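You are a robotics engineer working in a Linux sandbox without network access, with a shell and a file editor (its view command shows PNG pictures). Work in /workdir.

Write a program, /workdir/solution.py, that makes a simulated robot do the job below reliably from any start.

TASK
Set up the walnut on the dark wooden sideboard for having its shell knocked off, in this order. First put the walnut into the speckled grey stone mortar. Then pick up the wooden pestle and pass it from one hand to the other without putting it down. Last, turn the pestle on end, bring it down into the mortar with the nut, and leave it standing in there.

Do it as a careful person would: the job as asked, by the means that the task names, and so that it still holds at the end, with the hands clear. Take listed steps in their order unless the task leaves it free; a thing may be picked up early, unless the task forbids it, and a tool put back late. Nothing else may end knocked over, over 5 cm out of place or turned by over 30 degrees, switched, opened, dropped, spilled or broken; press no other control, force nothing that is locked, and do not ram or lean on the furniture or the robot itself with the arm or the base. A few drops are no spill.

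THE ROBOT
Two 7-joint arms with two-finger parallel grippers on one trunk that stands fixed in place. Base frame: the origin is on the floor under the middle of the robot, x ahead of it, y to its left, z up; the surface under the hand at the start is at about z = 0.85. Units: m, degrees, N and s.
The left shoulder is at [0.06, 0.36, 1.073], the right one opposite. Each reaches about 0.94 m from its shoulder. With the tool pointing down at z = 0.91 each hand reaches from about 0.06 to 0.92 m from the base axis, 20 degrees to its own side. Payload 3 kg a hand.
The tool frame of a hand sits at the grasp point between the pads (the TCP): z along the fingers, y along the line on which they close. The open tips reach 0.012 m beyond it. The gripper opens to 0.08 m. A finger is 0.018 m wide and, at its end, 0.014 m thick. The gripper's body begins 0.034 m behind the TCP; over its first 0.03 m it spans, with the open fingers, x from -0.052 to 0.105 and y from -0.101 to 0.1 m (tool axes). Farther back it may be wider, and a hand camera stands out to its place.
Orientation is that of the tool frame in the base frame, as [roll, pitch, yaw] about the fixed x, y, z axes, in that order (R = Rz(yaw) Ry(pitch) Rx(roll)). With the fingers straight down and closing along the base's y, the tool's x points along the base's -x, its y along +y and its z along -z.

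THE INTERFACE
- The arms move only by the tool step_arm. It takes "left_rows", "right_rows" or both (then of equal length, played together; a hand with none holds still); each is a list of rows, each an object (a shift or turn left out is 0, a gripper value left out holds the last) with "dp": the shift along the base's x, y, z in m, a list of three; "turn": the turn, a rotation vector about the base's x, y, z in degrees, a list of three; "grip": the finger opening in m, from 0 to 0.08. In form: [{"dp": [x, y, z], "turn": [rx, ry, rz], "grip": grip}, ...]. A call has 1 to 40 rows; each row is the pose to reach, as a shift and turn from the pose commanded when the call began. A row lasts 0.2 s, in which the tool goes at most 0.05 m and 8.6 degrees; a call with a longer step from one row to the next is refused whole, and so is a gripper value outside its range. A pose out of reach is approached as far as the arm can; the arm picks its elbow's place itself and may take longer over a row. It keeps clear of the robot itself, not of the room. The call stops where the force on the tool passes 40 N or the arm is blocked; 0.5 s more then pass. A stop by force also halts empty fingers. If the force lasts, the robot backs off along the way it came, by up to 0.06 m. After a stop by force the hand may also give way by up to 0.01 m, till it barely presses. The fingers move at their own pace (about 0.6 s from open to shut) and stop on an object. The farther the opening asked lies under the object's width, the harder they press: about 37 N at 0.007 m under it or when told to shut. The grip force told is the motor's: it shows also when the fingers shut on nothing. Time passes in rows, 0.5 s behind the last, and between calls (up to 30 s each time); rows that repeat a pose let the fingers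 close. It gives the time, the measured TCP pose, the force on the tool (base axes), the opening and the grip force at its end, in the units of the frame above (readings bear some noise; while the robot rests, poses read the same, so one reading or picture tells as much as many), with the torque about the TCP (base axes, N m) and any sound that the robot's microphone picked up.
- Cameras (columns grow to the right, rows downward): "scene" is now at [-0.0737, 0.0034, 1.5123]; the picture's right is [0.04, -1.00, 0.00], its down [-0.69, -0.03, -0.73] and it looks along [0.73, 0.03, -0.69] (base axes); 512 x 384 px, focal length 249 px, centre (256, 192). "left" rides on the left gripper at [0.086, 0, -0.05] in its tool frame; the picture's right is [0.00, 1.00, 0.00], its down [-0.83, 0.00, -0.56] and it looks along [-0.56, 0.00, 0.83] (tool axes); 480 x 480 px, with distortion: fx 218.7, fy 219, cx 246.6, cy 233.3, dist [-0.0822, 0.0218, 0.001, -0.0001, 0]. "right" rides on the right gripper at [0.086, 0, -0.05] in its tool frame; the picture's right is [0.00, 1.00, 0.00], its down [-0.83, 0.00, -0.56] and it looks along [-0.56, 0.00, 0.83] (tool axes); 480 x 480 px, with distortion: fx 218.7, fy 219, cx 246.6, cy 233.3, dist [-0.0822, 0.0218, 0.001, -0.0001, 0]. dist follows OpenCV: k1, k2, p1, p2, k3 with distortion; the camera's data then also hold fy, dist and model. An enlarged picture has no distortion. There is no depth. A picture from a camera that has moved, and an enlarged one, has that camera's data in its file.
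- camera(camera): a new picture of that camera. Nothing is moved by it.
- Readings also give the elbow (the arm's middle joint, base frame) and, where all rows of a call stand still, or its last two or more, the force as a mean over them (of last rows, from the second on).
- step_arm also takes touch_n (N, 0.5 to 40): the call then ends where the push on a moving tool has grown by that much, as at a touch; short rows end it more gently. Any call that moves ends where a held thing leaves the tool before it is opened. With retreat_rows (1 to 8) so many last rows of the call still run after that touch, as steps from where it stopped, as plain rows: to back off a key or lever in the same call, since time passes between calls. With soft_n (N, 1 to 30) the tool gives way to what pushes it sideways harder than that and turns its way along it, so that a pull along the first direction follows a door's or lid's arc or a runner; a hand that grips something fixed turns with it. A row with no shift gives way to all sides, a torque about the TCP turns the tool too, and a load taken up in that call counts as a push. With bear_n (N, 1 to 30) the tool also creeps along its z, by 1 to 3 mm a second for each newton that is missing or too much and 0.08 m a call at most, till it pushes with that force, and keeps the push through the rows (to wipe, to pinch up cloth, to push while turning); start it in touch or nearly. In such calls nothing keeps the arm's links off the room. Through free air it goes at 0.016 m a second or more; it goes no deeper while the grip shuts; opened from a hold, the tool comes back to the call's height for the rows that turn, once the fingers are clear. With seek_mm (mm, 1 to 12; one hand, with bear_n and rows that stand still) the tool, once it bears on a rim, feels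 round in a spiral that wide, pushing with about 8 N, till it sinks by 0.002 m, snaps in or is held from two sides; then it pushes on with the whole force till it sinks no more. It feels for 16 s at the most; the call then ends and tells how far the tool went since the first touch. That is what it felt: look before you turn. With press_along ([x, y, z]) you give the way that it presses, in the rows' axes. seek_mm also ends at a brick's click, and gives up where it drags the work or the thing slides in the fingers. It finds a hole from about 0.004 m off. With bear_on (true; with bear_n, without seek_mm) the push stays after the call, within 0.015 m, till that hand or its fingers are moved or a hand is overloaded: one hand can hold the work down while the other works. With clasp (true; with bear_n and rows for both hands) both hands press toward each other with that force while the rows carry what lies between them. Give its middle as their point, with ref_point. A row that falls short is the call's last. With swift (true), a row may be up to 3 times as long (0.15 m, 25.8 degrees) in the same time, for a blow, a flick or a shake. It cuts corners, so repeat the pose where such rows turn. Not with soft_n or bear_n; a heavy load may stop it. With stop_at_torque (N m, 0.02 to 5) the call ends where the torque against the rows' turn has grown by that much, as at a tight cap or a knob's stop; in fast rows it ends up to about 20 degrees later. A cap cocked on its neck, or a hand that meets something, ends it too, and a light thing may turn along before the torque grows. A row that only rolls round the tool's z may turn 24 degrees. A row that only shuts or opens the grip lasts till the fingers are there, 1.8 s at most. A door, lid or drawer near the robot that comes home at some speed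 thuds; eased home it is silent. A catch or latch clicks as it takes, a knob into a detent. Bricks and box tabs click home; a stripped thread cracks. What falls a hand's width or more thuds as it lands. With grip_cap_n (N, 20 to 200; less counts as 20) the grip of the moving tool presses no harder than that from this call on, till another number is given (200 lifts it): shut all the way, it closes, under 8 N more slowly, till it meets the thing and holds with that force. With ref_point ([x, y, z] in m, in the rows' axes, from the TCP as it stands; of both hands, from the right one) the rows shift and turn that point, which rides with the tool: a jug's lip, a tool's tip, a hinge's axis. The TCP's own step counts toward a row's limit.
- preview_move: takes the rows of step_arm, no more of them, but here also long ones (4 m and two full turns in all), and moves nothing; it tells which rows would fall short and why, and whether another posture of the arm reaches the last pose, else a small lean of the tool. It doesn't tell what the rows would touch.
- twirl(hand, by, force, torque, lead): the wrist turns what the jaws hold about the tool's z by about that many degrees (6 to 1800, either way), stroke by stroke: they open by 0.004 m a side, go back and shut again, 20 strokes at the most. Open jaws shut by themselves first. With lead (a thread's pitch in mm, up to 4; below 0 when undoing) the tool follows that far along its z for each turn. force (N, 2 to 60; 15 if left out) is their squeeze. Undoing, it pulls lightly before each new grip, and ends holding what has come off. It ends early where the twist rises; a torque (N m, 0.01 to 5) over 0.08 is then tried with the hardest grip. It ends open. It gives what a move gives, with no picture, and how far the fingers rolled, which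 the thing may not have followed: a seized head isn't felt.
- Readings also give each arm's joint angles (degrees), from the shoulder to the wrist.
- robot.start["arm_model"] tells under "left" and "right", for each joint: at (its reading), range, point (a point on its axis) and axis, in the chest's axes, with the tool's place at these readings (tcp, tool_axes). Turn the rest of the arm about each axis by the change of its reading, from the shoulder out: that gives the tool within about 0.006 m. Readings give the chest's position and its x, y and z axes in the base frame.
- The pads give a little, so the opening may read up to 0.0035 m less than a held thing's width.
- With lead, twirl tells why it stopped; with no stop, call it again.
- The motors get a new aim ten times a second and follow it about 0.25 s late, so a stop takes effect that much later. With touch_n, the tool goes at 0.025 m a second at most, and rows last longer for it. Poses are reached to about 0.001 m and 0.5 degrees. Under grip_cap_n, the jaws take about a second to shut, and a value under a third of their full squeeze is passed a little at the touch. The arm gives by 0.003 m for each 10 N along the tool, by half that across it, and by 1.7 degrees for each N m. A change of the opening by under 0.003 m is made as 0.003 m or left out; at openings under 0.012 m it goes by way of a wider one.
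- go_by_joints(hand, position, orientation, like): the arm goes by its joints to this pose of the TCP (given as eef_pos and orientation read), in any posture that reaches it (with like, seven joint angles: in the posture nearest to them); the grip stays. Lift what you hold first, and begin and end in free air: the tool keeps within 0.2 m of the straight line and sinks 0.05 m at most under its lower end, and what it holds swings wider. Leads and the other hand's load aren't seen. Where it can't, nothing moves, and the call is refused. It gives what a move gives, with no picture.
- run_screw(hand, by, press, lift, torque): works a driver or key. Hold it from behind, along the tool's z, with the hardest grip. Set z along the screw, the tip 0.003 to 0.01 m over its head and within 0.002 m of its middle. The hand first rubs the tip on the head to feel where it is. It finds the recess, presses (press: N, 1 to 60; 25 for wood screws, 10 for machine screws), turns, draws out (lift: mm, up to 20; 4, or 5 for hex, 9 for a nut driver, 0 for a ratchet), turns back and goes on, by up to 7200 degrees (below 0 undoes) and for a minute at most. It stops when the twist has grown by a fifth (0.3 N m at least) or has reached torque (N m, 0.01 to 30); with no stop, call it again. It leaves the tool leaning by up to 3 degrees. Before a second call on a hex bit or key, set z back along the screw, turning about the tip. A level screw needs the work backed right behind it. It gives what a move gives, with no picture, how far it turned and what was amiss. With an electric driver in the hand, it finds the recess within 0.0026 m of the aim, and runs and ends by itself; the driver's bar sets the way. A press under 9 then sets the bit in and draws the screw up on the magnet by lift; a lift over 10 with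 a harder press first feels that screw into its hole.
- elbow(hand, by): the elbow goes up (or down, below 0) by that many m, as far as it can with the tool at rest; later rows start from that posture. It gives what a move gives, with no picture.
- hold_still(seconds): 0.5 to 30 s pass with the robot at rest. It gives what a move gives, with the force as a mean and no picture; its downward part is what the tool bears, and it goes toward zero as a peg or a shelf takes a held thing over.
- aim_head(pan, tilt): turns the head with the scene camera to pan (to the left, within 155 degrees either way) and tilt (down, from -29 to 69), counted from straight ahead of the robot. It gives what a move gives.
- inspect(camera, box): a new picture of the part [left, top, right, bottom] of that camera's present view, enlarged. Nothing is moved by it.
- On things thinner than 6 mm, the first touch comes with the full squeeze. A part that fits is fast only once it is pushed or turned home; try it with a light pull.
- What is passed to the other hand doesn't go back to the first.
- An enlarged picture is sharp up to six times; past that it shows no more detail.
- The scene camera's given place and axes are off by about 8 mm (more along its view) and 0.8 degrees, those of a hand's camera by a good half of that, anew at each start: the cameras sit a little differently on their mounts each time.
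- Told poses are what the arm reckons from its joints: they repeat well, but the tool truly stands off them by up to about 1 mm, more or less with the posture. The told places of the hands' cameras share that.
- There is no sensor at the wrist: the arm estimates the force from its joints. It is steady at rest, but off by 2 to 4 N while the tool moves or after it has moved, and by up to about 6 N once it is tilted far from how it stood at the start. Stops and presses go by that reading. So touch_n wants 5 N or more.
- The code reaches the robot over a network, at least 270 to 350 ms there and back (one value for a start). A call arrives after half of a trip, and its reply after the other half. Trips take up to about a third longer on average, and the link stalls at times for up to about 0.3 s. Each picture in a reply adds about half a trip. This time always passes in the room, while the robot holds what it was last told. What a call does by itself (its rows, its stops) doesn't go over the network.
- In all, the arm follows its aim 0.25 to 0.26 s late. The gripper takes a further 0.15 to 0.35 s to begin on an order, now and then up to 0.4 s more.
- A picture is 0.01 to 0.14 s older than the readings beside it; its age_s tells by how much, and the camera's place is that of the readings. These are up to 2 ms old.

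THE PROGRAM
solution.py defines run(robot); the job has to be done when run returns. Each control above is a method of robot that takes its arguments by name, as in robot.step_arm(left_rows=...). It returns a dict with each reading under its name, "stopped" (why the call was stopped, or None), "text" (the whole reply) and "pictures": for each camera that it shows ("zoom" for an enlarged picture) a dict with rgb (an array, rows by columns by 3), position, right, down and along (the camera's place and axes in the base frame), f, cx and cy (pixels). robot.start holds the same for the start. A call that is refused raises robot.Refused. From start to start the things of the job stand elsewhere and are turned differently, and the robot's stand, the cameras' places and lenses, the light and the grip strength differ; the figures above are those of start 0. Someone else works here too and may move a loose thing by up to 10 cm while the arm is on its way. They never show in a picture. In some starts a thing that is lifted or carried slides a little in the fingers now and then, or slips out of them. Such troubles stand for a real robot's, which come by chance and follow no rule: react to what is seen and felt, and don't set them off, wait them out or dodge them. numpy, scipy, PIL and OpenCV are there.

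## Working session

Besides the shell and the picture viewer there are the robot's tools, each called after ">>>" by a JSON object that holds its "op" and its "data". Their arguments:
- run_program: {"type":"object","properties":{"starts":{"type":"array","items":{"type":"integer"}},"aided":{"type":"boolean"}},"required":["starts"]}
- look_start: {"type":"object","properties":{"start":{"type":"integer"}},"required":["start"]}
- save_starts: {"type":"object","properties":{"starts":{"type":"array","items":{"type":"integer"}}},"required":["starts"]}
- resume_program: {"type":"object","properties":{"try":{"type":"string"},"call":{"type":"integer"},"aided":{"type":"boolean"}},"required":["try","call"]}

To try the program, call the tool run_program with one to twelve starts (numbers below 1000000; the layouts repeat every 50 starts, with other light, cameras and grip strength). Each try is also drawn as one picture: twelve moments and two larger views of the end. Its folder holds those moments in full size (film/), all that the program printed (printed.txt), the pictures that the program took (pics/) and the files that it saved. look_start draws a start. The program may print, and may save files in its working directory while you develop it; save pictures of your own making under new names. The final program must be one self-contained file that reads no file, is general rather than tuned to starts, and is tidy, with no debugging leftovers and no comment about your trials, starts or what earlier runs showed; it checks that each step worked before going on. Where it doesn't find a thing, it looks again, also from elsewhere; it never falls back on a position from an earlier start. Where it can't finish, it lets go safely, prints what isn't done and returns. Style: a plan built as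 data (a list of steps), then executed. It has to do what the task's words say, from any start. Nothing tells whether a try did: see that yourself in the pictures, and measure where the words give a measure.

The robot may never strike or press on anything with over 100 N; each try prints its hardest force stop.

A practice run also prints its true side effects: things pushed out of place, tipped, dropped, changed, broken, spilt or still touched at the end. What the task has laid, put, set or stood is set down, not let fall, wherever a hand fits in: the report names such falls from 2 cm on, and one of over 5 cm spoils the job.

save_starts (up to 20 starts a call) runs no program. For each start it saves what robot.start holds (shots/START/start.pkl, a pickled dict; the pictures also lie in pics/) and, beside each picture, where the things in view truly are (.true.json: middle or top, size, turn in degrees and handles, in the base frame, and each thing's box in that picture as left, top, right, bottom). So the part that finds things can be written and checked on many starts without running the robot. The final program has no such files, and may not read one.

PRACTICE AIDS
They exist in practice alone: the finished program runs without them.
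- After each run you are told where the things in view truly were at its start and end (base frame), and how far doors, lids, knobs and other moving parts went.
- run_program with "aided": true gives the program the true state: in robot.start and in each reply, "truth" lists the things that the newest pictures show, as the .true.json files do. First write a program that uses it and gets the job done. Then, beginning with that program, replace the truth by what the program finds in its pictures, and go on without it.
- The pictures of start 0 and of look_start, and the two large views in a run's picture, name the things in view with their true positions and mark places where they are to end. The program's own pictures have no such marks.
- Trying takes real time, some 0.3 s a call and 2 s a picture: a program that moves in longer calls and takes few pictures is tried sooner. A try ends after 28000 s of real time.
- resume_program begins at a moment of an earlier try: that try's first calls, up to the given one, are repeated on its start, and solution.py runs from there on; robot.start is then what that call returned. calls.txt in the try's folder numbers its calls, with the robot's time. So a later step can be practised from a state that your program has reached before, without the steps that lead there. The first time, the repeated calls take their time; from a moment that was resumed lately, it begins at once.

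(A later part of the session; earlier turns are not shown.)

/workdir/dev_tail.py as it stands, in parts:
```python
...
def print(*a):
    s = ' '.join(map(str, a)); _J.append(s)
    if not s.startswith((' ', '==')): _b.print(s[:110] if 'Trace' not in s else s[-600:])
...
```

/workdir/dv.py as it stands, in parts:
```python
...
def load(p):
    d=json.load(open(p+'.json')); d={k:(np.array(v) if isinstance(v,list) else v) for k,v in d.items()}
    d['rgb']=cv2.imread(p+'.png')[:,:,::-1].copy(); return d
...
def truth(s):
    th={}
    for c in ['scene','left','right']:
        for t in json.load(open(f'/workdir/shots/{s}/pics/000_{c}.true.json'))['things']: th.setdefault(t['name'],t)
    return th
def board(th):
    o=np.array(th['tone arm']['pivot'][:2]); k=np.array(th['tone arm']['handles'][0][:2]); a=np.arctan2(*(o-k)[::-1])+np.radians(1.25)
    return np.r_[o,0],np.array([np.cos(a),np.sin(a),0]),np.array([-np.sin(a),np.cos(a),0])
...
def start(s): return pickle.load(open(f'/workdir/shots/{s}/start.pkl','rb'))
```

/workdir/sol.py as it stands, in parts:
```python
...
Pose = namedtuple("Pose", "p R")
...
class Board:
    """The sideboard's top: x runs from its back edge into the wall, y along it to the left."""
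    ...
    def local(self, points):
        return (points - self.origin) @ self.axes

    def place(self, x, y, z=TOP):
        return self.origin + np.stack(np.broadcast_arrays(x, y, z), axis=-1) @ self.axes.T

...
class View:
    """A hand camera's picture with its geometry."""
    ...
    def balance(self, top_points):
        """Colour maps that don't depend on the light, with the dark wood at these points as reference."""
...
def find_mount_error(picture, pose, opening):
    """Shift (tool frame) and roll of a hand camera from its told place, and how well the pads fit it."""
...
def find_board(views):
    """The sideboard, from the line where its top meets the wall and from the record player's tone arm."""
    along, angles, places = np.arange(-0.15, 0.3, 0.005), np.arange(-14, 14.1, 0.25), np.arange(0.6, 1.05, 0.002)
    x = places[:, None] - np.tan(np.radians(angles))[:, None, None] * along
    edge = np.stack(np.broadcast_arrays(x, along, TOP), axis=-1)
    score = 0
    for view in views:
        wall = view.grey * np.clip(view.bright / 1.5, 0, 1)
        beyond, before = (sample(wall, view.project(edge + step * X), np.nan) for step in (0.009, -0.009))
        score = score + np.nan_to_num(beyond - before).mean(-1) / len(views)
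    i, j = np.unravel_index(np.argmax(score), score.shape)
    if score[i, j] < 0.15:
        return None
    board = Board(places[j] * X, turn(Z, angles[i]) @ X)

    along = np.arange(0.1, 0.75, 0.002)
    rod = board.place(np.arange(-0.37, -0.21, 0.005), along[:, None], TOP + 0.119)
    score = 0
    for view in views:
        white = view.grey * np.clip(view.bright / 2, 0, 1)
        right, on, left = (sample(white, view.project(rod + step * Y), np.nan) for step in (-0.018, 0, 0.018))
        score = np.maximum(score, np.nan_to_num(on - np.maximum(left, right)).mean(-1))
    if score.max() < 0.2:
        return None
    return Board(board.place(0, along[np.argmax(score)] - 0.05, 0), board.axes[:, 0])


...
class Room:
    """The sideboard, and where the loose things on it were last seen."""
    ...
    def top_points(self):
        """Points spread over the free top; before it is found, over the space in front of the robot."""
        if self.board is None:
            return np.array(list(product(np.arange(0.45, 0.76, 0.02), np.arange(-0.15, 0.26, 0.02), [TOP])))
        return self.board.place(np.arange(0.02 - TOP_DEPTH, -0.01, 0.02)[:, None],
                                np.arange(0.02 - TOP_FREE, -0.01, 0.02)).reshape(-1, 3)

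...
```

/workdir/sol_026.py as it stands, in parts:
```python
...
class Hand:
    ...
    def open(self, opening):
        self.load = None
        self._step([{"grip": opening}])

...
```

```bash
cd /workdir; cat > last.py <<'E'
"""last hand pictures of tries, cropped round the mortar"""
import sys,glob,json,re,cv2,numpy as np
rows=[]
for a in sys.argv[1:]:
    run,x,y=a.split(','); c=np.array([float(x),float(y),.92]); ims=[]
    for f in sorted(glob.glob(f'runs/{run}/pics/*.png'))[-4:]:
        im=cv2.imread(f); j=json.load(open(f[:-4]+'.json')); d=c-j['position']; l=np.array([d@j['right'],d@j['down'],d@j['along']])
        p=np.array([j['cx'],j['cy']])+j['f']*l[:2]/l[2]; k=int(min(240,j['f']/l[2]*.13)); p=np.clip(p.astype(int),k,480-k)
        im=cv2.resize(im[p[1]-k:p[1]+k,p[0]-k:p[0]+k],(260,260),interpolation=cv2.INTER_CUBIC)[::-1,::-1].copy(); cv2.putText(im,run[4:]+' '+f.split('/')[-1][:-4],(3,15),0,.45,(0,255,255),1); ims.append(im)
    rows.append(np.hstack(ims))
cv2.imwrite('v/a.jpg',np.vstack(rows))
E
python3 last.py 027_start30,.721,-.024 027_start34,.786,.219 027_start37,.744,.045
```

```text
(no output)
```

View /workdir/v/a.jpg

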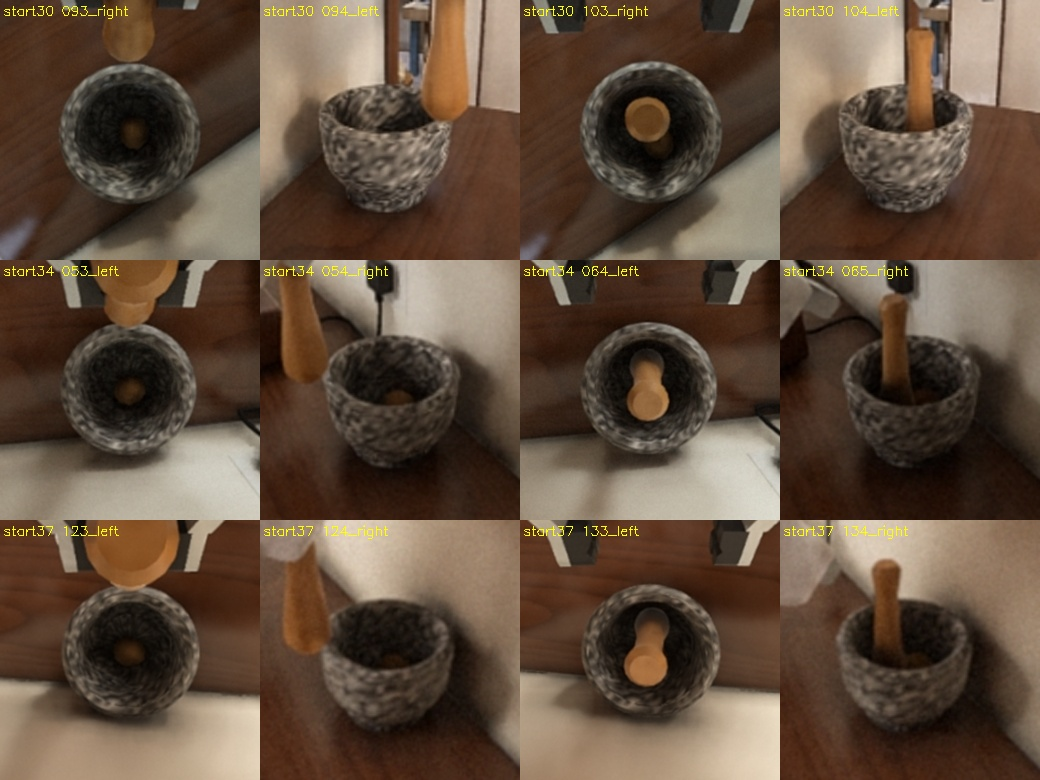

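View /workdir/runs/027_start37/film.png

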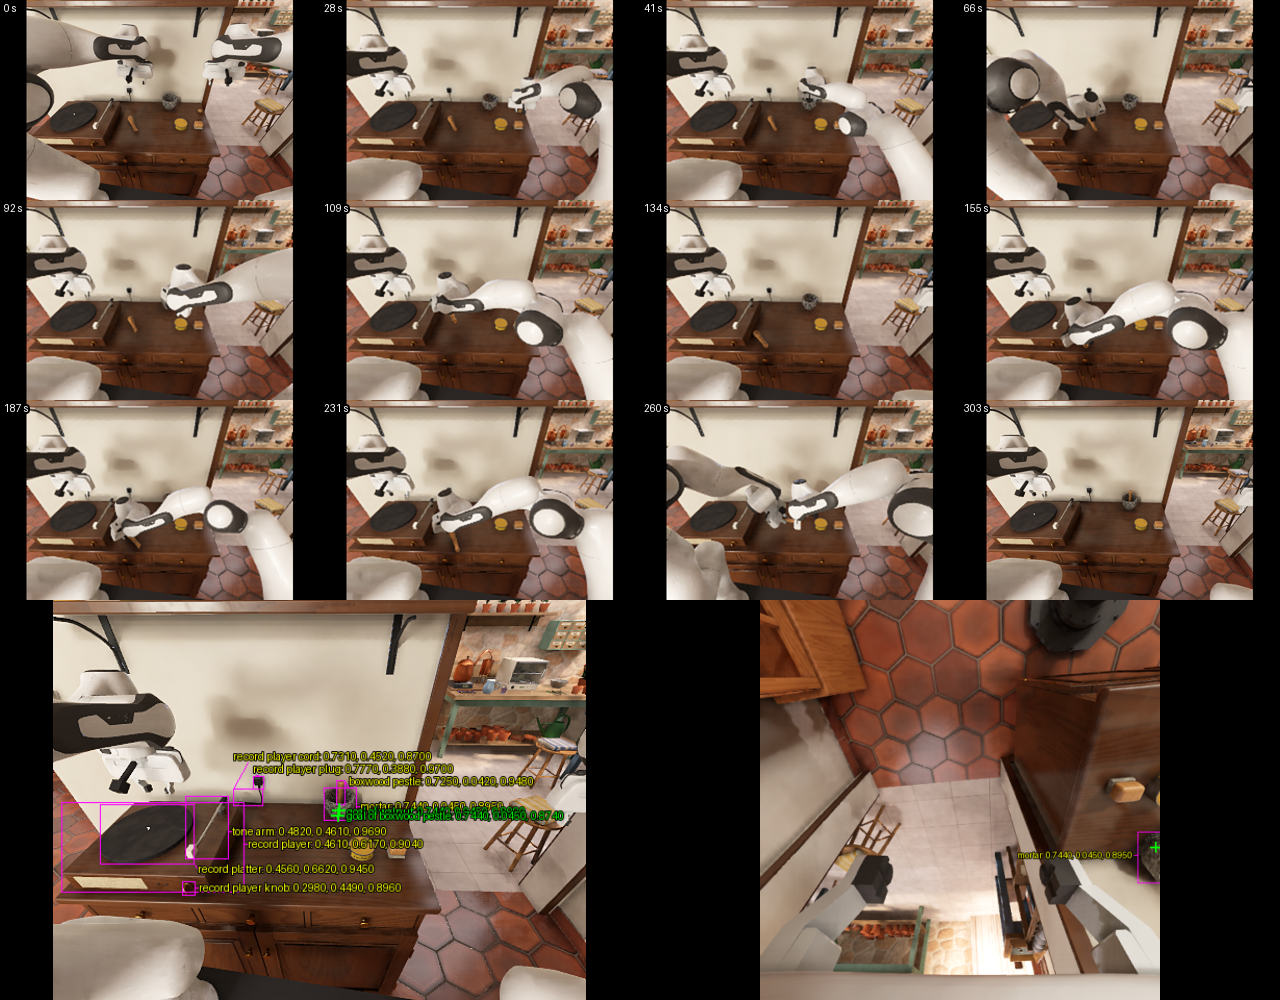

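>>> {"op": "run_program", "data": {"starts": [40,41,42,43,44,45,46,47,48,49]}}

```text
start 40: the program ran to its end; ended at 127 s after 53 calls; force stops 0; side effects: none; picture: runs/028_start40/film.png
truly, at the start (base frame, m): walnut middle [0.647, -0.19, 0.865], turned -96.0 degrees; mortar middle [0.736, 0.012, 0.895], turned 126.0 degrees; boxwood pestle middle [0.525, 0.146, 0.866], turned -14.0 degrees; tone arm middle [0.568, 0.4, 0.969], turned to 0.0 degrees (shut 0.0, open 48.0); record player plug middle [0.849, 0.287, 0.97], turned -92.0 degrees; felt polishing block middle [0.407, -0.277, 0.872], turned -92.0 degrees; beeswax tin middle [0.421, -0.157, 0.865], turned -92.0 degrees; record player knob middle [0.383, 0.415, 0.896], turned to 0.0 degrees (shut 0.0, open 90.0); record player cord middle [0.813, 0.356, 0.87]; record player middle [0.568, 0.558, 0.904], turned -92.0 degrees; middle sideboard drawer middle [0.547, 0.248, 0.722], slid to 0.0 (shut 0.0, open 0.316); record platter middle [0.57, 0.603, 0.945], turned to -0.0 degrees (shut 0.0, open 360.0)
truly, at the end (base frame, m): walnut middle [0.754, 0.011, 0.889], turned -90.0 degrees; mortar middle [0.736, 0.012, 0.895], turned 126.0 degrees; boxwood pestle middle [0.718, 0.014, 0.948], turned -28.0 degrees; mortar top [0.736, 0.012, 0.874], turned 126.0 degrees; tone arm middle [0.568, 0.4, 0.969], turned to 0.0 degrees (shut 0.0, open 48.0); record platter middle [0.57, 0.603, 0.945], turned to -0.0 degrees (shut 0.0, open 360.0); record player knob middle [0.383, 0.415, 0.896], turned to 0.0 degrees (shut 0.0, open 90.0); record player middle [0.568, 0.558, 0.904], turned -92.0 degrees; felt polishing block middle [0.407, -0.277, 0.872], turned -92.0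 degrees
truly, parts that move: tone arm turns from 0 (shut) to 48 (open) degrees: 0 at the start, 0 to 0 on the way, 0 at the end; record player knob turns from 0 (shut) to 90 (open) degrees: 0 at the start, 0 to 0 on the way, 0 at the end; middle sideboard drawer slides from 0 (shut) to 316 (open) mm: 0 at the start, 0 to 0 on the way, 0 at the end; record platter turns from 0 (shut) to 360 (open) degrees: -0 at the start, -0 to -0 on the way, -0 at the end; right sideboard drawer slides from 0 (shut) to 316 (open) mm: 0 at the start, 0 to 0 on the way, 0 at the end
Done: the walnut is in the mortar, and the pestle has changed hands and stands in it.

start 41: the program ran to its end; ended at 119 s after 51 calls; force stops 0; side effects: none; picture: runs/028_start41/film.png
truly, at the start (base frame, m): walnut middle [0.583, -0.149, 0.865], turned -24.0 degrees; mortar middle [0.681, 0.118, 0.895], turned -158.0 degrees; boxwood pestle middle [0.417, 0.195, 0.866], turned -92.0 degrees; mortar top [0.681, 0.118, 0.874], turned -158.0 degrees; tone arm middle [0.552, 0.426, 0.969], turned to 0.0 degrees (shut 0.0, open 48.0); beeswax tin middle [0.472, -0.149, 0.865], turned -85.0 degrees; felt polishing block middle [0.472, -0.269, 0.872], turned -85.0 degrees; record player knob middle [0.367, 0.42, 0.896], turned to 0.0 degrees (shut 0.0, open 90.0); record player plug middle [0.845, 0.347, 0.97], turned -85.0 degrees; record platter middle [0.53, 0.628, 0.945], turned to -0.0 degrees (shut 0.0, open 360.0); record player middle [0.534, 0.583, 0.904], turned -85.0 degrees; right sideboard drawer middle [0.578, -0.086, 0.722], slid to 0.0 (shut 0.0, open 0.316)
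truly, at the end (base frame, m): walnut middle [0.699, 0.118, 0.889], turned -23.0 degrees; mortar middle [0.682, 0.118, 0.895], turned -158.0 degrees; boxwood pestle middle [0.665, 0.118, 0.948], turned -6.0 degrees; tone arm middle [0.552, 0.426, 0.969], turned to 0.0 degrees (shut 0.0, open 48.0); record platter middle [0.53, 0.628, 0.945], turned to -0.0 degrees (shut 0.0, open 360.0); record player knob middle [0.367, 0.42, 0.896], turned to 0.0 degrees (shut 0.0, open 90.0); record player middle [0.534, 0.583, 0.904], turned -85.0 degrees; felt polishing block middle [0.472, -0.269, 0.872], turned -85.0 degrees
truly, parts that move: tone arm turns from 0 (shut) to 48 (open) degrees: 0 at the start, 0 to 0 on the way, 0 at the end; record player knob turns from 0 (shut) to 90 (open) degrees: 0 at the start, 0 to 0 on the way, 0 at the end; record platter turns from 0 (shut) to 360 (open) degrees: -0 at the start, -0 to -0 on the way, -0 at the end; right sideboard drawer slides from 0 (shut) to 316 (open) mm: 0 at the start, 0 to 0 on the way, 0 at the end; middle sideboard drawer slides from 0 (shut) to 316 (open) mm: 0 at the start, 0 to 0 on the way, 0 at the end
Done: the walnut is in the mortar, and the pestle has changed hands and stands in it.

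start 42: the program ran to its end; ended at 155 s after 63 calls; force stops 0; side effects: none; picture: runs/028_start42/film.png
truly, at the start (base frame, m): walnut middle [0.509, -0.254, 0.865], turned -20.0 degrees; mortar middle [0.527, -0.134, 0.895], turned 74.0 degrees; boxwood pestle middle [0.587, 0.224, 0.866], turned -25.0 degrees; mortar top [0.527, -0.134, 0.874], turned 74.0 degrees; felt polishing block middle [0.362, -0.233, 0.872], turned -94.0 degrees; record player plug middle [0.856, 0.261, 0.97], turned -94.0 degrees; tone arm middle [0.579, 0.384, 0.969], turned to 0.0 degrees (shut 0.0, open 48.0); beeswax tin middle [0.381, -0.114, 0.865], turned -94.0 degrees
truly, at the end (base frame, m): walnut middle [0.541, -0.118, 0.889], turned -106.0 degrees; mortar middle [0.527, -0.133, 0.895], turned 75.0 degrees; boxwood pestle middle [0.515, -0.141, 0.948], turned -77.0 degrees; record platter middle [0.589, 0.587, 0.945], turned to -0.0 degrees (shut 0.0, open 360.0); tone arm middle [0.579, 0.384, 0.969], turned to 0.0 degrees (shut 0.0, open 48.0); record player knob middle [0.396, 0.406, 0.896], turned to 0.0 degrees (shut 0.0, open 90.0); record player middle [0.586, 0.542, 0.904], turned -94.0 degrees; felt polishing block middle [0.362, -0.233, 0.872], turned -94.0 degrees
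truly, parts that move: tone arm turns from 0 (shut) to 48 (open) degrees: 0 at the start, 0 to 0 on the way, 0 at the end; record player knob turns from 0 (shut) to 90 (open) degrees: 0 at the start, 0 to 0 on the way, 0 at the end; record platter turns from 0 (shut) to 360 (open) degrees: -0 at the start, -0 to -0 on the way, -0 at the end; right sideboard drawer slides from 0 (shut) to 316 (open) mm: 0 at the start, 0 to 0 on the way, 0 at the end; middle sideboard drawer slides from 0 (shut) to 316 (open) mm: 0 at the start, 0 to 0 on the way, 0 at the end; left sideboard drawer slides from 0 (shut) to 316 (open) mm: -0 at the start, -0 to -0 on the way, -0 at the end
Setback at 'stand the pestle in the mortar': the left hand fell short of its goal.
Setback at 'stand the pestle in the mortar': the left hand fell short of its goal.
Setback at 'stand the pestle in the mortar': the left hand fell short of its goal.
Setback at 'stand the pestle in the mortar': the left hand fell short of its goal.
Done: the walnut is in the mortar, and the pestle has changed hands and stands in it.

start 43: the program ran to its end; ended at 301 s after 115 calls; force stops 0; side effects: none; picture: runs/028_start43/film.png
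truly, at the start (base frame, m): walnut middle [0.675, -0.132, 0.865], turned 29.0 degrees; mortar middle [0.757, 0.106, 0.895], turned -86.0 degrees; boxwood pestle middle [0.563, 0.033, 0.866], turned 5.0 degrees; felt polishing block middle [0.588, -0.179, 0.872], turned -86.0 degrees; tone arm middle [0.544, 0.452, 0.969], turned to 0.0 degrees (shut 0.0, open 48.0); beeswax tin middle [0.589, -0.058, 0.865], turned -86.0 degrees; record player plug middle [0.837, 0.372, 0.97], turned -86.0 degrees; record player knob middle [0.36, 0.445, 0.896], turned to 0.0 degrees (shut 0.0, open 90.0); record platter middle [0.523, 0.654, 0.945], turned to -0.0 degrees (shut 0.0, open 360.0); record player cord middle [0.793, 0.437, 0.87]
truly, at the end (base frame, m): walnut middle [0.771, 0.122, 0.89], turned 86.0 degrees; mortar middle [0.757, 0.106, 0.895], turned -86.0 degrees; boxwood pestle middle [0.746, 0.095, 0.948], turned 108.0 degrees; mortar top [0.757, 0.106, 0.874], turned -86.0 degrees; tone arm middle [0.544, 0.452, 0.969], turned to 0.0 degrees (shut 0.0, open 48.0); record platter middle [0.523, 0.654, 0.945], turned to 0.0 degrees (shut 0.0, open 360.0); record player knob middle [0.36, 0.445, 0.896], turned to 0.0 degrees (shut 0.0, open 90.0); record player middle [0.527, 0.609, 0.904], turned -86.0 degrees
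truly, parts that move: tone arm turns from 0 (shut) to 48 (open) degrees: 0 at the start, 0 to 0 on the way, 0 at the end; record player knob turns from 0 (shut) to 90 (open) degrees: 0 at the start, 0 to 0 on the way, 0 at the end; record platter turns from 0 (shut) to 360 (open) degrees: -0 at the start, -0 to -0 on the way, 0 at the end; right sideboard drawer slides from 0 (shut) to 316 (open) mm: 0 at the start, 0 to 0 on the way, 0 at the end; middle sideboard drawer slides from 0 (shut) to 316 (open) mm: 0 at the start, 0 to 0 on the way, 0 at the end; left sideboard drawer slides from 0 (shut) to 316 (open) mm: -0 at the start, -0 to -0 on the way, -0 at the end
Setback at 'put the walnut into the mortar': the walnut has left the left hand.
Setback at 'put the walnut into the mortar': the mortar is no longer where it was.
Setback at 'stand the pestle in the mortar': the mortar is no longer where it was.
Setback at 'stand the pestle in the mortar': the pestle has left the left hand.
Done: the walnut is in the mortar, and the pestle has changed hands and stands in it.

start 44: the program ran to its end; ended at 162 s after 63 calls; force stops 0; side effects: none; picture: runs/028_start44/film.png
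truly, at the start (base frame, m): walnut middle [0.608, -0.275, 0.865], turned -32.0 degrees; mortar middle [0.559, 0.045, 0.895], turned 88.0 degrees; boxwood pestle middle [0.726, -0.082, 0.866], turned -2.0 degrees; mortar top [0.559, 0.045, 0.874], turned 88.0 degrees; tone arm middle [0.577, 0.343, 0.969], turned to 0.0 degrees (shut 0.0, open 48.0); felt polishing block middle [0.532, -0.288, 0.872], turned -95.0 degrees; beeswax tin middle [0.553, -0.17, 0.865], turned -95.0 degrees; record player knob middle [0.394, 0.368, 0.896], turned to 0.0 degrees (shut 0.0, open 90.0); record player plug middle [0.852, 0.214, 0.97], turned -95.0 degrees
truly, at the end (base frame, m): walnut middle [0.576, 0.046, 0.889], turned -23.0 degrees; mortar middle [0.559, 0.045, 0.895], turned 88.0 degrees; boxwood pestle middle [0.542, 0.046, 0.948], turned -64.0 degrees; record platter middle [0.59, 0.545, 0.945], turned to -0.0 degrees (shut 0.0, open 360.0); record player knob middle [0.394, 0.368, 0.896], turned to 0.0 degrees (shut 0.0, open 90.0); tone arm middle [0.577, 0.343, 0.969], turned to 0.0 degrees (shut 0.0, open 48.0); record player middle [0.586, 0.5, 0.904], turned -95.0 degrees; felt polishing block middle [0.532, -0.288, 0.872], turned -95.0 degrees
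truly, parts that move: tone arm turns from 0 (shut) to 48 (open) degrees: 0 at the start, 0 to 0 on the way, 0 at the end; record player knob turns from 0 (shut) to 90 (open) degrees: 0 at the start, 0 to 0 on the way, 0 at the end; record platter turns from 0 (shut) to 360 (open) degrees: -0 at the start, -0 to -0 on the way, -0 at the end; right sideboard drawer slides from 0 (shut) to 316 (open) mm: 0 at the start, 0 to 0 on the way, 0 at the end; middle sideboard drawer slides from 0 (shut) to 316 (open) mm: 0 at the start, 0 to 0 on the way, 0 at the end
Done: the walnut is in the mortar, and the pestle has changed hands and stands in it.

start 45: the program ran to its end; ended at 205 s after 75 calls; force stops 0; side effects: none; picture: runs/028_start45/film.png
truly, at the start (base frame, m): walnut middle [0.674, 0.138, 0.865], turned -86.0 degrees; mortar middle [0.509, 0.337, 0.895], turned 70.0 degrees; boxwood pestle middle [0.508, 0.038, 0.866], turned 178.0 degrees; mortar top [0.509, 0.337, 0.874], turned 70.0 degrees; tone arm middle [0.482, 0.518, 0.969], turned to 0.0 degrees (shut 0.0, open 48.0); record player knob middle [0.298, 0.504, 0.896], turned to 0.0 degrees (shut 0.0, open 90.0); record platter middle [0.454, 0.719, 0.945], turned to -0.0 degrees (shut 0.0, open 360.0); beeswax tin middle [0.375, -0.01, 0.865], turned -83.0 degrees; record player middle [0.459, 0.674, 0.904], turned -83.0 degrees; felt polishing block middle [0.379, -0.131, 0.872], turned -83.0 degrees
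truly, at the end (base frame, m): walnut middle [0.674, 0.138, 0.865], turned -86.0 degrees; mortar middle [0.509, 0.337, 0.895], turned 70.0 degrees; boxwood pestle middle [0.508, 0.038, 0.866], turned 178.0 degrees; tone arm middle [0.482, 0.518, 0.969], turned to 0.0 degrees (shut 0.0, open 48.0); record player knob middle [0.298, 0.504, 0.896], turned to 0.0 degrees (shut 0.0, open 90.0); record platter middle [0.454, 0.719, 0.945], turned to -0.0 degrees (shut 0.0, open 360.0); record player middle [0.459, 0.674, 0.904], turned -83.0 degrees; record player plug middle [0.778, 0.449, 0.97], turned -83.0 degrees; record player cord middle [0.731, 0.512, 0.87]
truly, parts that move: tone arm turns from 0 (shut) to 48 (open) degrees: 0 at the start, 0 to 0 on the way, 0 at the end; record player knob turns from 0 (shut) to 90 (open) degrees: 0 at the start, 0 to 0 on the way, 0 at the end; record platter turns from 0 (shut) to 360 (open) degrees: -0 at the start, -0 to -0 on the way, -0 at the end; right sideboard drawer slides from 0 (shut) to 316 (open) mm: 0 at the start, 0 to 0 on the way, 0 at the end; middle sideboard drawer slides from 0 (shut) to 316 (open) mm: 0 at the start, 0 to 0 on the way, 0 at the end
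Setback at 'find the things': the sideboard is not to be seen.
Setback at 'find the things': the sideboard is not to be seen.
Setback at 'find the things': the sideboard is not to be seen.
Setback at 'find the things': the sideboard is not to be seen.
Not done: find the things; grip the walnut; put the walnut into the mortar; slide the mortar back if it was moved; see that the walnut lies in the mortar; grip the pestle; lift the pestle and pass it to the other hand; stand the pestle in the mortar; see that the pestle stays standing; take the hands clear.

start 46: the program ran to its end; ended at 96 s after 40 calls; force stops 0; side effects: none; picture: runs/028_start46/film.png
truly, at the start (base frame, m): walnut middle [0.776, -0.23, 0.865], turned 120.0 degrees; mortar middle [0.645, -0.015, 0.895], turned -154.0 degrees; boxwood pestle middle [0.848, 0.01, 0.866], turned 98.0 degrees; mortar top [0.645, -0.015, 0.874], turned -154.0 degrees; tone arm middle [0.634, 0.333, 0.969], turned to 0.0 degrees (shut 0.0, open 48.0); felt polishing block middle [0.522, -0.293, 0.872], turned -94.0 degrees; record player knob middle [0.45, 0.354, 0.896], turned to 0.0 degrees (shut 0.0, open 90.0); coffee bowl middle [0.776, -0.261, 1.585], turned -94.0 degrees; beeswax tin middle [0.541, -0.174, 0.865], turned -94.0 degrees
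truly, at the end (base frame, m): walnut middle [0.654, -0.015, 0.889], turned 113.0 degrees; mortar middle [0.645, -0.015, 0.895], turned -154.0 degrees; boxwood pestle middle [0.848, 0.01, 0.866], turned 98.0 degrees; mortar top [0.645, -0.015, 0.874], turned -154.0 degrees; record platter middle [0.643, 0.536, 0.945], turned to -0.0 degrees (shut 0.0, open 360.0); record player knob middle [0.45, 0.354, 0.896], turned to 0.0 degrees (shut 0.0, open 90.0); record player middle [0.64, 0.491, 0.904], turned -94.0 degrees; tone arm middle [0.634, 0.333, 0.969], turned to 0.0 degrees (shut 0.0, open 48.0); felt polishing block middle [0.522, -0.293, 0.872], turned -94.0 degrees
truly, parts that move: tone arm turns from 0 (shut) to 48 (open) degrees: 0 at the start, 0 to 0 on the way, 0 at the end; record player knob turns from 0 (shut) to 90 (open) degrees: 0 at the start, 0 to 0 on the way, 0 at the end; record platter turns from 0 (shut) to 360 (open) degrees: -0 at the start, -0 to -0 on the way, -0 at the end; right sideboard drawer slides from 0 (shut) to 316 (open) mm: 0 at the start, 0 to 0 on the way, 0 at the end; middle sideboard drawer slides from 0 (shut) to 316 (open) mm: 0 at the start, 0 to 0 on the way, 0 at the end
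Setback at 'grip the walnut': the walnut is no longer where it was.
Setback at 'grip the pestle': neither hand can get at the pestle.
Setback at 'grip the pestle': neither hand can get at the pestle.
Setback at 'grip the pestle': neither hand can get at the pestle.
Setback at 'grip the pestle': neither hand can get at the pestle.
Not done: grip the pestle; lift the pestle and pass it to the other hand; stand the pestle in the mortar; see that the pestle stays standing; take the hands clear.

start 47: the program ran to its end; ended at 116 s after 51 calls; force stops 0; side effects: none; picture: runs/028_start47/film.png
truly, at the start (base frame, m): walnut middle [0.66, -0.122, 0.865], turned -144.0 degrees; mortar middle [0.63, 0.048, 0.895], turned -54.0 degrees; boxwood pestle middle [0.528, 0.309, 0.866], turned -132.0 degrees; tone arm middle [0.538, 0.482, 0.969], turned to 0.0 degrees (shut 0.0, open 48.0); felt polishing block middle [0.381, -0.157, 0.872], turned -88.0 degrees; record player knob middle [0.353, 0.483, 0.896], turned to 0.0 degrees (shut 0.0, open 90.0); beeswax tin middle [0.386, -0.037, 0.865], turned -88.0 degrees; record player plug middle [0.828, 0.391, 0.97], turned -88.0 degrees; coffee bowl middle [0.731, 0.247, 1.585], turned -88.0 degrees
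truly, at the end (base frame, m): walnut middle [0.647, 0.049, 0.889], turned 157.0 degrees; mortar middle [0.63, 0.048, 0.895], turned -54.0 degrees; boxwood pestle middle [0.613, 0.047, 0.948], turned 141.0 degrees; tone arm middle [0.538, 0.482, 0.969], turned to 0.0 degrees (shut 0.0, open 48.0); record player knob middle [0.353, 0.483, 0.896], turned to 0.0 degrees (shut 0.0, open 90.0); record platter middle [0.525, 0.684, 0.945], turned to -0.0 degrees (shut 0.0, open 360.0); record player middle [0.527, 0.64, 0.904], turned -88.0 degrees
truly, parts that move: tone arm turns from 0 (shut) to 48 (open) degrees: 0 at the start, 0 to 0 on the way, 0 at the end; record player knob turns from 0 (shut) to 90 (open) degrees: 0 at the start, 0 to 0 on the way, 0 at the end; record platter turns from 0 (shut) to 360 (open) degrees: -0 at the start, -0 to -0 on the way, -0 at the end; right sideboard drawer slides from 0 (shut) to 316 (open) mm: 0 at the start, 0 to 0 on the way, 0 at the end; middle sideboard drawer slides from 0 (shut) to 316 (open) mm: 0 at the start, 0 to 0 on the way, 0 at the end; left sideboard drawer slides from 0 (shut) to 316 (open) mm: -0 at the start, -0 to -0 on the way, -0 at the end
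Done: the walnut is in the mortar, and the pestle has changed hands and stands in it.

start 48: the program ran to its end; ended at 155 s after 65 calls; force stops 0; side effects: none; picture: runs/028_start48/film.png
truly, at the start (base frame, m): walnut middle [0.578, -0.033, 0.865], turned 129.0 degrees; mortar middle [0.77, 0.084, 0.895], turned -179.0 degrees; boxwood pestle middle [0.547, 0.136, 0.866], turned 41.0 degrees; tone arm middle [0.554, 0.422, 0.969], turned to 0.0 degrees (shut 0.0, open 48.0); felt polishing block middle [0.464, -0.142, 0.872], turned -85.0 degrees; record player plug middle [0.847, 0.343, 0.97], turned -85.0 degrees; record player knob middle [0.369, 0.415, 0.896], turned to 0.0 degrees (shut 0.0, open 90.0); record platter middle [0.532, 0.624, 0.945], turned to -0.0 degrees (shut 0.0, open 360.0); beeswax tin middle [0.464, -0.022, 0.865], turned -85.0 degrees; record player middle [0.536, 0.579, 0.904], turned -85.0 degrees; coffee bowl middle [0.743, 0.365, 1.585], turned -85.0 degrees; record player cord middle [0.803, 0.408, 0.87]; coffee bowl middle [0.784, -0.143, 1.585], turned -85.0 degrees; coffee bowl middle [0.757, 0.196, 1.585], turned -85.0 degrees
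truly, at the end (base frame, m): walnut middle [0.789, 0.085, 0.89], turned -10.0 degrees; mortar middle [0.77, 0.084, 0.895], turned -179.0 degrees; boxwood pestle middle [0.754, 0.083, 0.948], turned 20.0 degrees; mortar top [0.77, 0.084, 0.874], turned -179.0 degrees; tone arm middle [0.554, 0.422, 0.969], turned to 0.0 degrees (shut 0.0, open 48.0); record platter middle [0.532, 0.624, 0.945], turned to -0.0 degrees (shut 0.0, open 360.0); record player knob middle [0.369, 0.415, 0.896], turned to 0.0 degrees (shut 0.0, open 90.0); record player middle [0.536, 0.579, 0.904], turned -85.0 degrees
truly, parts that move: tone arm turns from 0 (shut) to 48 (open) degrees: 0 at the start, 0 to 0 on the way, 0 at the end; record player knob turns from 0 (shut) to 90 (open) degrees: 0 at the start, 0 to 0 on the way, 0 at the end; record platter turns from 0 (shut) to 360 (open) degrees: -0 at the start, -0 to -0 on the way, -0 at the end; right sideboard drawer slides from 0 (shut) to 316 (open) mm: 0 at the start, 0 to 0 on the way, 0 at the end; middle sideboard drawer slides from 0 (shut) to 316 (open) mm: 0 at the start, 0 to 0 on the way, 0 at the end
Setback at 'put the walnut into the mortar': the walnut has left the left hand.
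Done: the walnut is in the mortar, and the pestle has changed hands and stands in it.

start 49: the program ran to its end; ended at 129 s after 51 calls; force stops 0; side effects: none; picture: runs/028_start49/film.png
truly, at the start (base frame, m): walnut middle [0.669, -0.303, 0.865], turned -4.0 degrees; mortar middle [0.691, -0.141, 0.895], turned 95.0 degrees; boxwood pestle middle [0.506, 0.099, 0.866], turned 158.0 degrees; tone arm middle [0.587, 0.333, 0.969], turned to 0.0 degrees (shut 0.0, open 48.0); felt polishing block middle [0.53, -0.297, 0.872], turned -95.0 degrees; beeswax tin middle [0.55, -0.178, 0.865], turned -95.0 degrees; record player plug middle [0.863, 0.205, 0.97], turned -95.0 degrees; record player knob middle [0.404, 0.357, 0.896], turned to 0.0 degrees (shut 0.0, open 90.0); record player cord middle [0.83, 0.276, 0.87]; coffee bowl middle [0.748, 0.075, 1.585], turned -95.0 degrees
truly, at the end (base frame, m): walnut middle [0.713, -0.14, 0.889], turned -49.0 degrees; mortar middle [0.692, -0.141, 0.895], turned 95.0 degrees; boxwood pestle middle [0.677, -0.14, 0.948], turned -120.0 degrees; record platter middle [0.601, 0.535, 0.945], turned to -0.0 degrees (shut 0.0, open 360.0); record player knob middle [0.404, 0.357, 0.896], turned to 0.0 degrees (shut 0.0, open 90.0); tone arm middle [0.587, 0.333, 0.969], turned to 0.0 degrees (shut 0.0, open 48.0); record player middle [0.597, 0.49, 0.904], turned -95.0 degrees; felt polishing block middle [0.53, -0.297, 0.872], turned -95.0 degrees
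truly, parts that move: tone arm turns from 0 (shut) to 48 (open) degrees: 0 at the start, 0 to 0 on the way, 0 at the end; record player knob turns from 0 (shut) to 90 (open) degrees: 0 at the start, 0 to 0 on the way, 0 at the end; record platter turns from 0 (shut) to 360 (open) degrees: -0 at the start, -0 to -0 on the way, -0 at the end; right sideboard drawer slides from 0 (shut) to 316 (open) mm: 0 at the start, 0 to 0 on the way, 0 at the end; middle sideboard drawer slides from 0 (shut) to 316 (open) mm: 0 at the start, 0 to 0 on the way, 0 at the end
Done: the walnut is in the mortar, and the pestle has changed hands and stands in it.
```

```bash
cd /workdir; ls runs/028_start45/pics | grep png | head -12 | tr '\n' ' '; cat dv.py | head -40; cat > q_tmp.py <<'E'
import glob,cv2,numpy as np
fs=[f for f in sorted(glob.glob('runs/028_start45/pics/*.png')) if '/000_' not in f][:3]
cv2.imwrite('v/a.jpg',np.hstack([cv2.resize(cv2.imread(f),(400,400))[::-1,::-1] for f in fs]))
E
python3 q_tmp.py
```

```text
000_left.png 000_right.png 000_scene.png 002_right.png 005_left.png 009_right.png 012_right.png 016_left.png 019_left.png 023_right.png 027_right.png 030_left.png import json,numpy as np,cv2
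def load(p):
    d=json.load(open(p+'.json')); d={k:(np.array(v) if isinstance(v,list) else v) for k,v in d.items()}
    d['rgb']=cv2.imread(p+'.png')[:,:,::-1].copy(); return d
def proj(pic,P):
    d=np.array(P,float)-pic['position']; z=d@pic['along']; x=d@pic['right']/z; y=d@pic['down']/z
    k=pic.get('dist',np.zeros(5)); r2=x*x+y*y; g=1+k[0]*r2+k[1]*r2*r2
    return np.stack([pic['cx']+pic['f']*x*g, pic['cy']+pic.get('fy',pic['f'])*y*g],-1)
def rect(pic,o,a,b,n,res):
    i,j=np.mgrid[0:n[1],0:n[0]]; P=np.array(o)+((j-n[0]/2)*res)[...,None]*np.array(a)+((i-n[1]/2)*res)[...,None]*np.array(b)
    uv=proj(pic,P).astype(np.float32); return cv2.remap(pic['rgb'],uv[...,0],uv[...,1],cv2.INTER_LINEAR)
def truth(s):
    th={}
    for c in ['scene','left','right']:
        for t in json.load(open(f'/workdir/shots/{s}/pics/000_{c}.true.json'))['things']: th.setdefault(t['name'],t)
    return th
def board(th):
    o=np.array(th['tone arm']['pivot'][:2]); k=np.array(th['tone arm']['handles'][0][:2]); a=np.arctan2(*(o-k)[::-1])+np.radians(1.25)
    return np.r_[o,0],np.array([np.cos(a),np.sin(a),0]),np.array([-np.sin(a),np.cos(a),0])
import pickle
def start(s): return pickle.load(open(f'/workdir/shots/{s}/start.pkl','rb'))
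```

View /workdir/v/a.jpg

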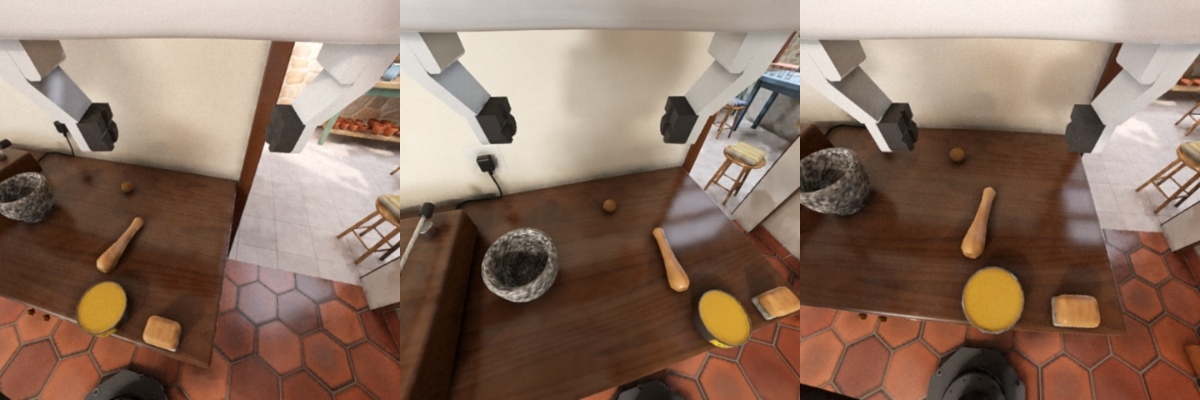

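>>> {"op": "save_starts", "data": {"starts": [30,31,32,33,34,35,36,37,38,39,40,41,42,43,44,45,46,47,48,49]}}

```text
shots/30: start.pkl, pics/000_scene.true.json, pics/000_right.true.json, pics/000_left.true.json
shots/31: start.pkl, pics/000_scene.true.json, pics/000_right.true.json, pics/000_left.true.json
shots/32: start.pkl, pics/000_scene.true.json, pics/000_right.true.json, pics/000_left.true.json
shots/33: start.pkl, pics/000_scene.true.json, pics/000_right.true.json, pics/000_left.true.json
shots/34: start.pkl, pics/000_scene.true.json, pics/000_right.true.json, pics/000_left.true.json
shots/35: start.pkl, pics/000_scene.true.json, pics/000_right.true.json, pics/000_left.true.json
shots/36: start.pkl, pics/000_scene.true.json, pics/000_right.true.json, pics/000_left.true.json
shots/37: start.pkl, pics/000_scene.true.json, pics/000_right.true.json, pics/000_left.true.json
shots/38: start.pkl, pics/000_scene.true.json, pics/000_right.true.json, pics/000_left.true.json
shots/39: start.pkl, pics/000_scene.true.json, pics/000_right.true.json, pics/000_left.true.json
shots/40: start.pkl, pics/000_scene.true.json, pics/000_right.true.json, pics/000_left.true.json
shots/41: start.pkl, pics/000_scene.true.json, pics/000_right.true.json, pics/000_left.true.json
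shots/42: start.pkl, pics/000_scene.true.json, pics/000_right.true.json, pics/000_left.true.json
shots/43: start.pkl, pics/000_scene.true.json, pics/000_right.true.json, pics/000_left.true.json
shots/44: start.pkl, pics/000_scene.true.json, pics/000_right.true.json, pics/000_left.true.json
shots/45: start.pkl, pics/000_scene.true.json, pics/000_right.true.json, pics/000_left.true.json
shots/46: start.pkl, pics/000_scene.true.json, pics/000_right.true.json, pics/000_left.true.json
shots/47: start.pkl, pics/000_scene.true.json, pics/000_right.true.json, pics/000_left.true.json
shots/48: start.pkl, pics/000_scene.true.json, pics/000_right.true.json, pics/000_left.true.json
shots/49: start.pkl, pics/000_scene.true.json, pics/000_right.true.json, pics/000_left.true.json
```

```bash
cd /workdir && cat > raw.py <<'E'
"""views from the pictures of a run without a dev log"""
import glob,dv,numpy as np
from sol import *
np.set_printoptions(precision=1,suppress=True,linewidth=220)
def files(run): return [f[:-4] for f in sorted(glob.glob(f'/workdir/runs/{run}/pics/*.png')) if '/000_' not in f]
def pose_of(p,s):
    S=dv.start(s%50); P=S['pictures']['left']; R=Rotation.from_euler('xyz',S['left_orientation'],degrees=True).as_matrix()
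    C=R.T@np.array([P['right'],P['down'],P['along']]).T; c=R.T@(np.array(P['position'])-S['left_eef_pos'])
    R=np.array([p['right'],p['down'],p['along']]).T@C.T; return Pose(p['position']-R@c,R)
def true_board(s):
    o,ex,ey=dv.board(dv.truth(s%50)); return Board(o+.177*ex-.05*ey,ex)
def rview(f,s,opening=.08,board=None,mount=None):
    p=dv.load(f); P=pose_of(p,s); r=Room(); r.board=board
    v=View(p,P,opening,find_mount_error(p,P,.08)[0] if mount is None else mount); v.balance(r.top_points()); v.pose=P; return v
E
cat > t_board.py <<'E'
from raw import *
import sys,sol,inspect
src=inspect.getsource(find_board).replace('    if score[i, j] < 0.15:','    S.append(score[i,j])\n    if score[i, j] < 0.15:').replace('    if score.max() < 0.2:','    S.extend([score.max(),score[np.abs(along-along[score.argmax()])>.025].max()])\n    if score.max() < 0.2:')
S=[]; exec(src); out=[]; seen=set()
for d in sorted(glob.glob('runs/0*'))[::-1]:
    run=d[5:]; s=int(run[9:])
    if int(run[:3])<17 or s in seen or s%2!=int(sys.argv[1]): continue
    seen.add(s); V=[rview(f,s) for f in files(run)[:2]]; S.clear(); b=find_board(V); T=true_board(s)
    out.append((T.place(-.29,.05)[1],f"{s}: y{T.place(-.29,.05)[1]:.2f} {np.round(np.array(S)*100).astype(int)} e{b and np.round(T.local(b.place(0,-.3))[:2]*1000+[0,300]).astype(int)}"))
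print('; '.join(o for _,o in sorted(out)))
E
export OMP_NUM_THREADS=1; python3 t_board.py 0 & python3 t_board.py 1; wait
```

```text
49: y0.33 [77 99 11] e[4 0]; 35: y0.35 [77 98 18] e[-1  2]; 19: y0.36 [52 86 14] e[-2  5]; 17: y0.37 [44 82 16] e[-8  1]; 9: y0.38 [46 89  7] e[2 4]; 27: y0.38 [57 94 10] e[5 7]; 7: y0.41 [34 91  9] e[4 2]; 71: y0.41 [42 94  4] e[-2 -3]; 29: y0.41 [66 91  9] e[-6  4]; 65: y0.42 [50 87  8] e[3 5]; 41: y0.42 [58 98 12] e[ 2 -5]; 1: y0.42 [94 94  7] e[-3  3]; 31: y0.43 [87 89 15] e[-2  5]; 13: y0.43 [56 94  2] e[5 0]; 73: y0.44 [47 88 13] e[-4  1]; 43: y0.45 [38 72 17] e[-4 -2]; 37: y0.46 [49 90  2] e[-6  2]; 5: y0.47 [47 95  3] e[-1 11]; 47: y0.48 [80 88 21] e[-3  5]; 25: y0.48 [68 95  2] e[ 3 -1]; 3: y0.48 [51 95  4] e[-1  4]; 33: y0.49 [48 95  1] e[4 4]; 39: y0.49 [59 73  7] e[ 2 -3]; 11: y0.51 [48 81  6] e[-1  2]; 45: y0.51 [91 14  1] eNone
76: y0.31 [ 65 100  11] e[-2 -6]; 46: y0.33 [69 88 15] e[1 9]; 44: y0.34 [55 99  5] e[-3 -2]; 2: y0.34 [45 81 25] e[ 5 -3]; 52: y0.34 [42 88 15] e[ 7 -7]; 38: y0.38 [58 72 19] e[2 1]; 4: y0.38 [49 94 10] e[9 6]; 42: y0.38 [85 84 11] e[-7  4]; 28: y0.39 [48 94  6] e[ 2 -1]; 32: y0.39 [46 96  3] e[2 0]; 40: y0.40 [52 88  7] e[1 4]; 22: y0.40 [75 92 18] e[5 5]; 48: y0.42 [48 94  2] e[ 3 -1]; 6: y0.42 [50 91 14] e[-5  0]; 30: y0.43 [50 98  3] e[-6 -3]; 14: y0.43 [80 93 10] e[2 1]; 34: y0.43 [51 92  7] e[  3 -12]; 20: y0.44 [50 91  2] e[4 3]; 16: y0.44 [84 92  4] e[-1  5]; 8: y0.45 [49 95  6] e[3 1]; 12: y0.45 [30 84 23] e[ -5 -10]; 18: y0.45 [51 95  3] e[3 2]; 68: y0.45 [54 97  2] e[-3  0]; 0: y0.46 [59 94  3] e[ 1 10]; 36: y0.49 [55 83  4] e[-3 11]; 10: y0.51 [47 82  4] e[-1  2]; 24: y0.52 [67 28  7] e[-3 -1]
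```

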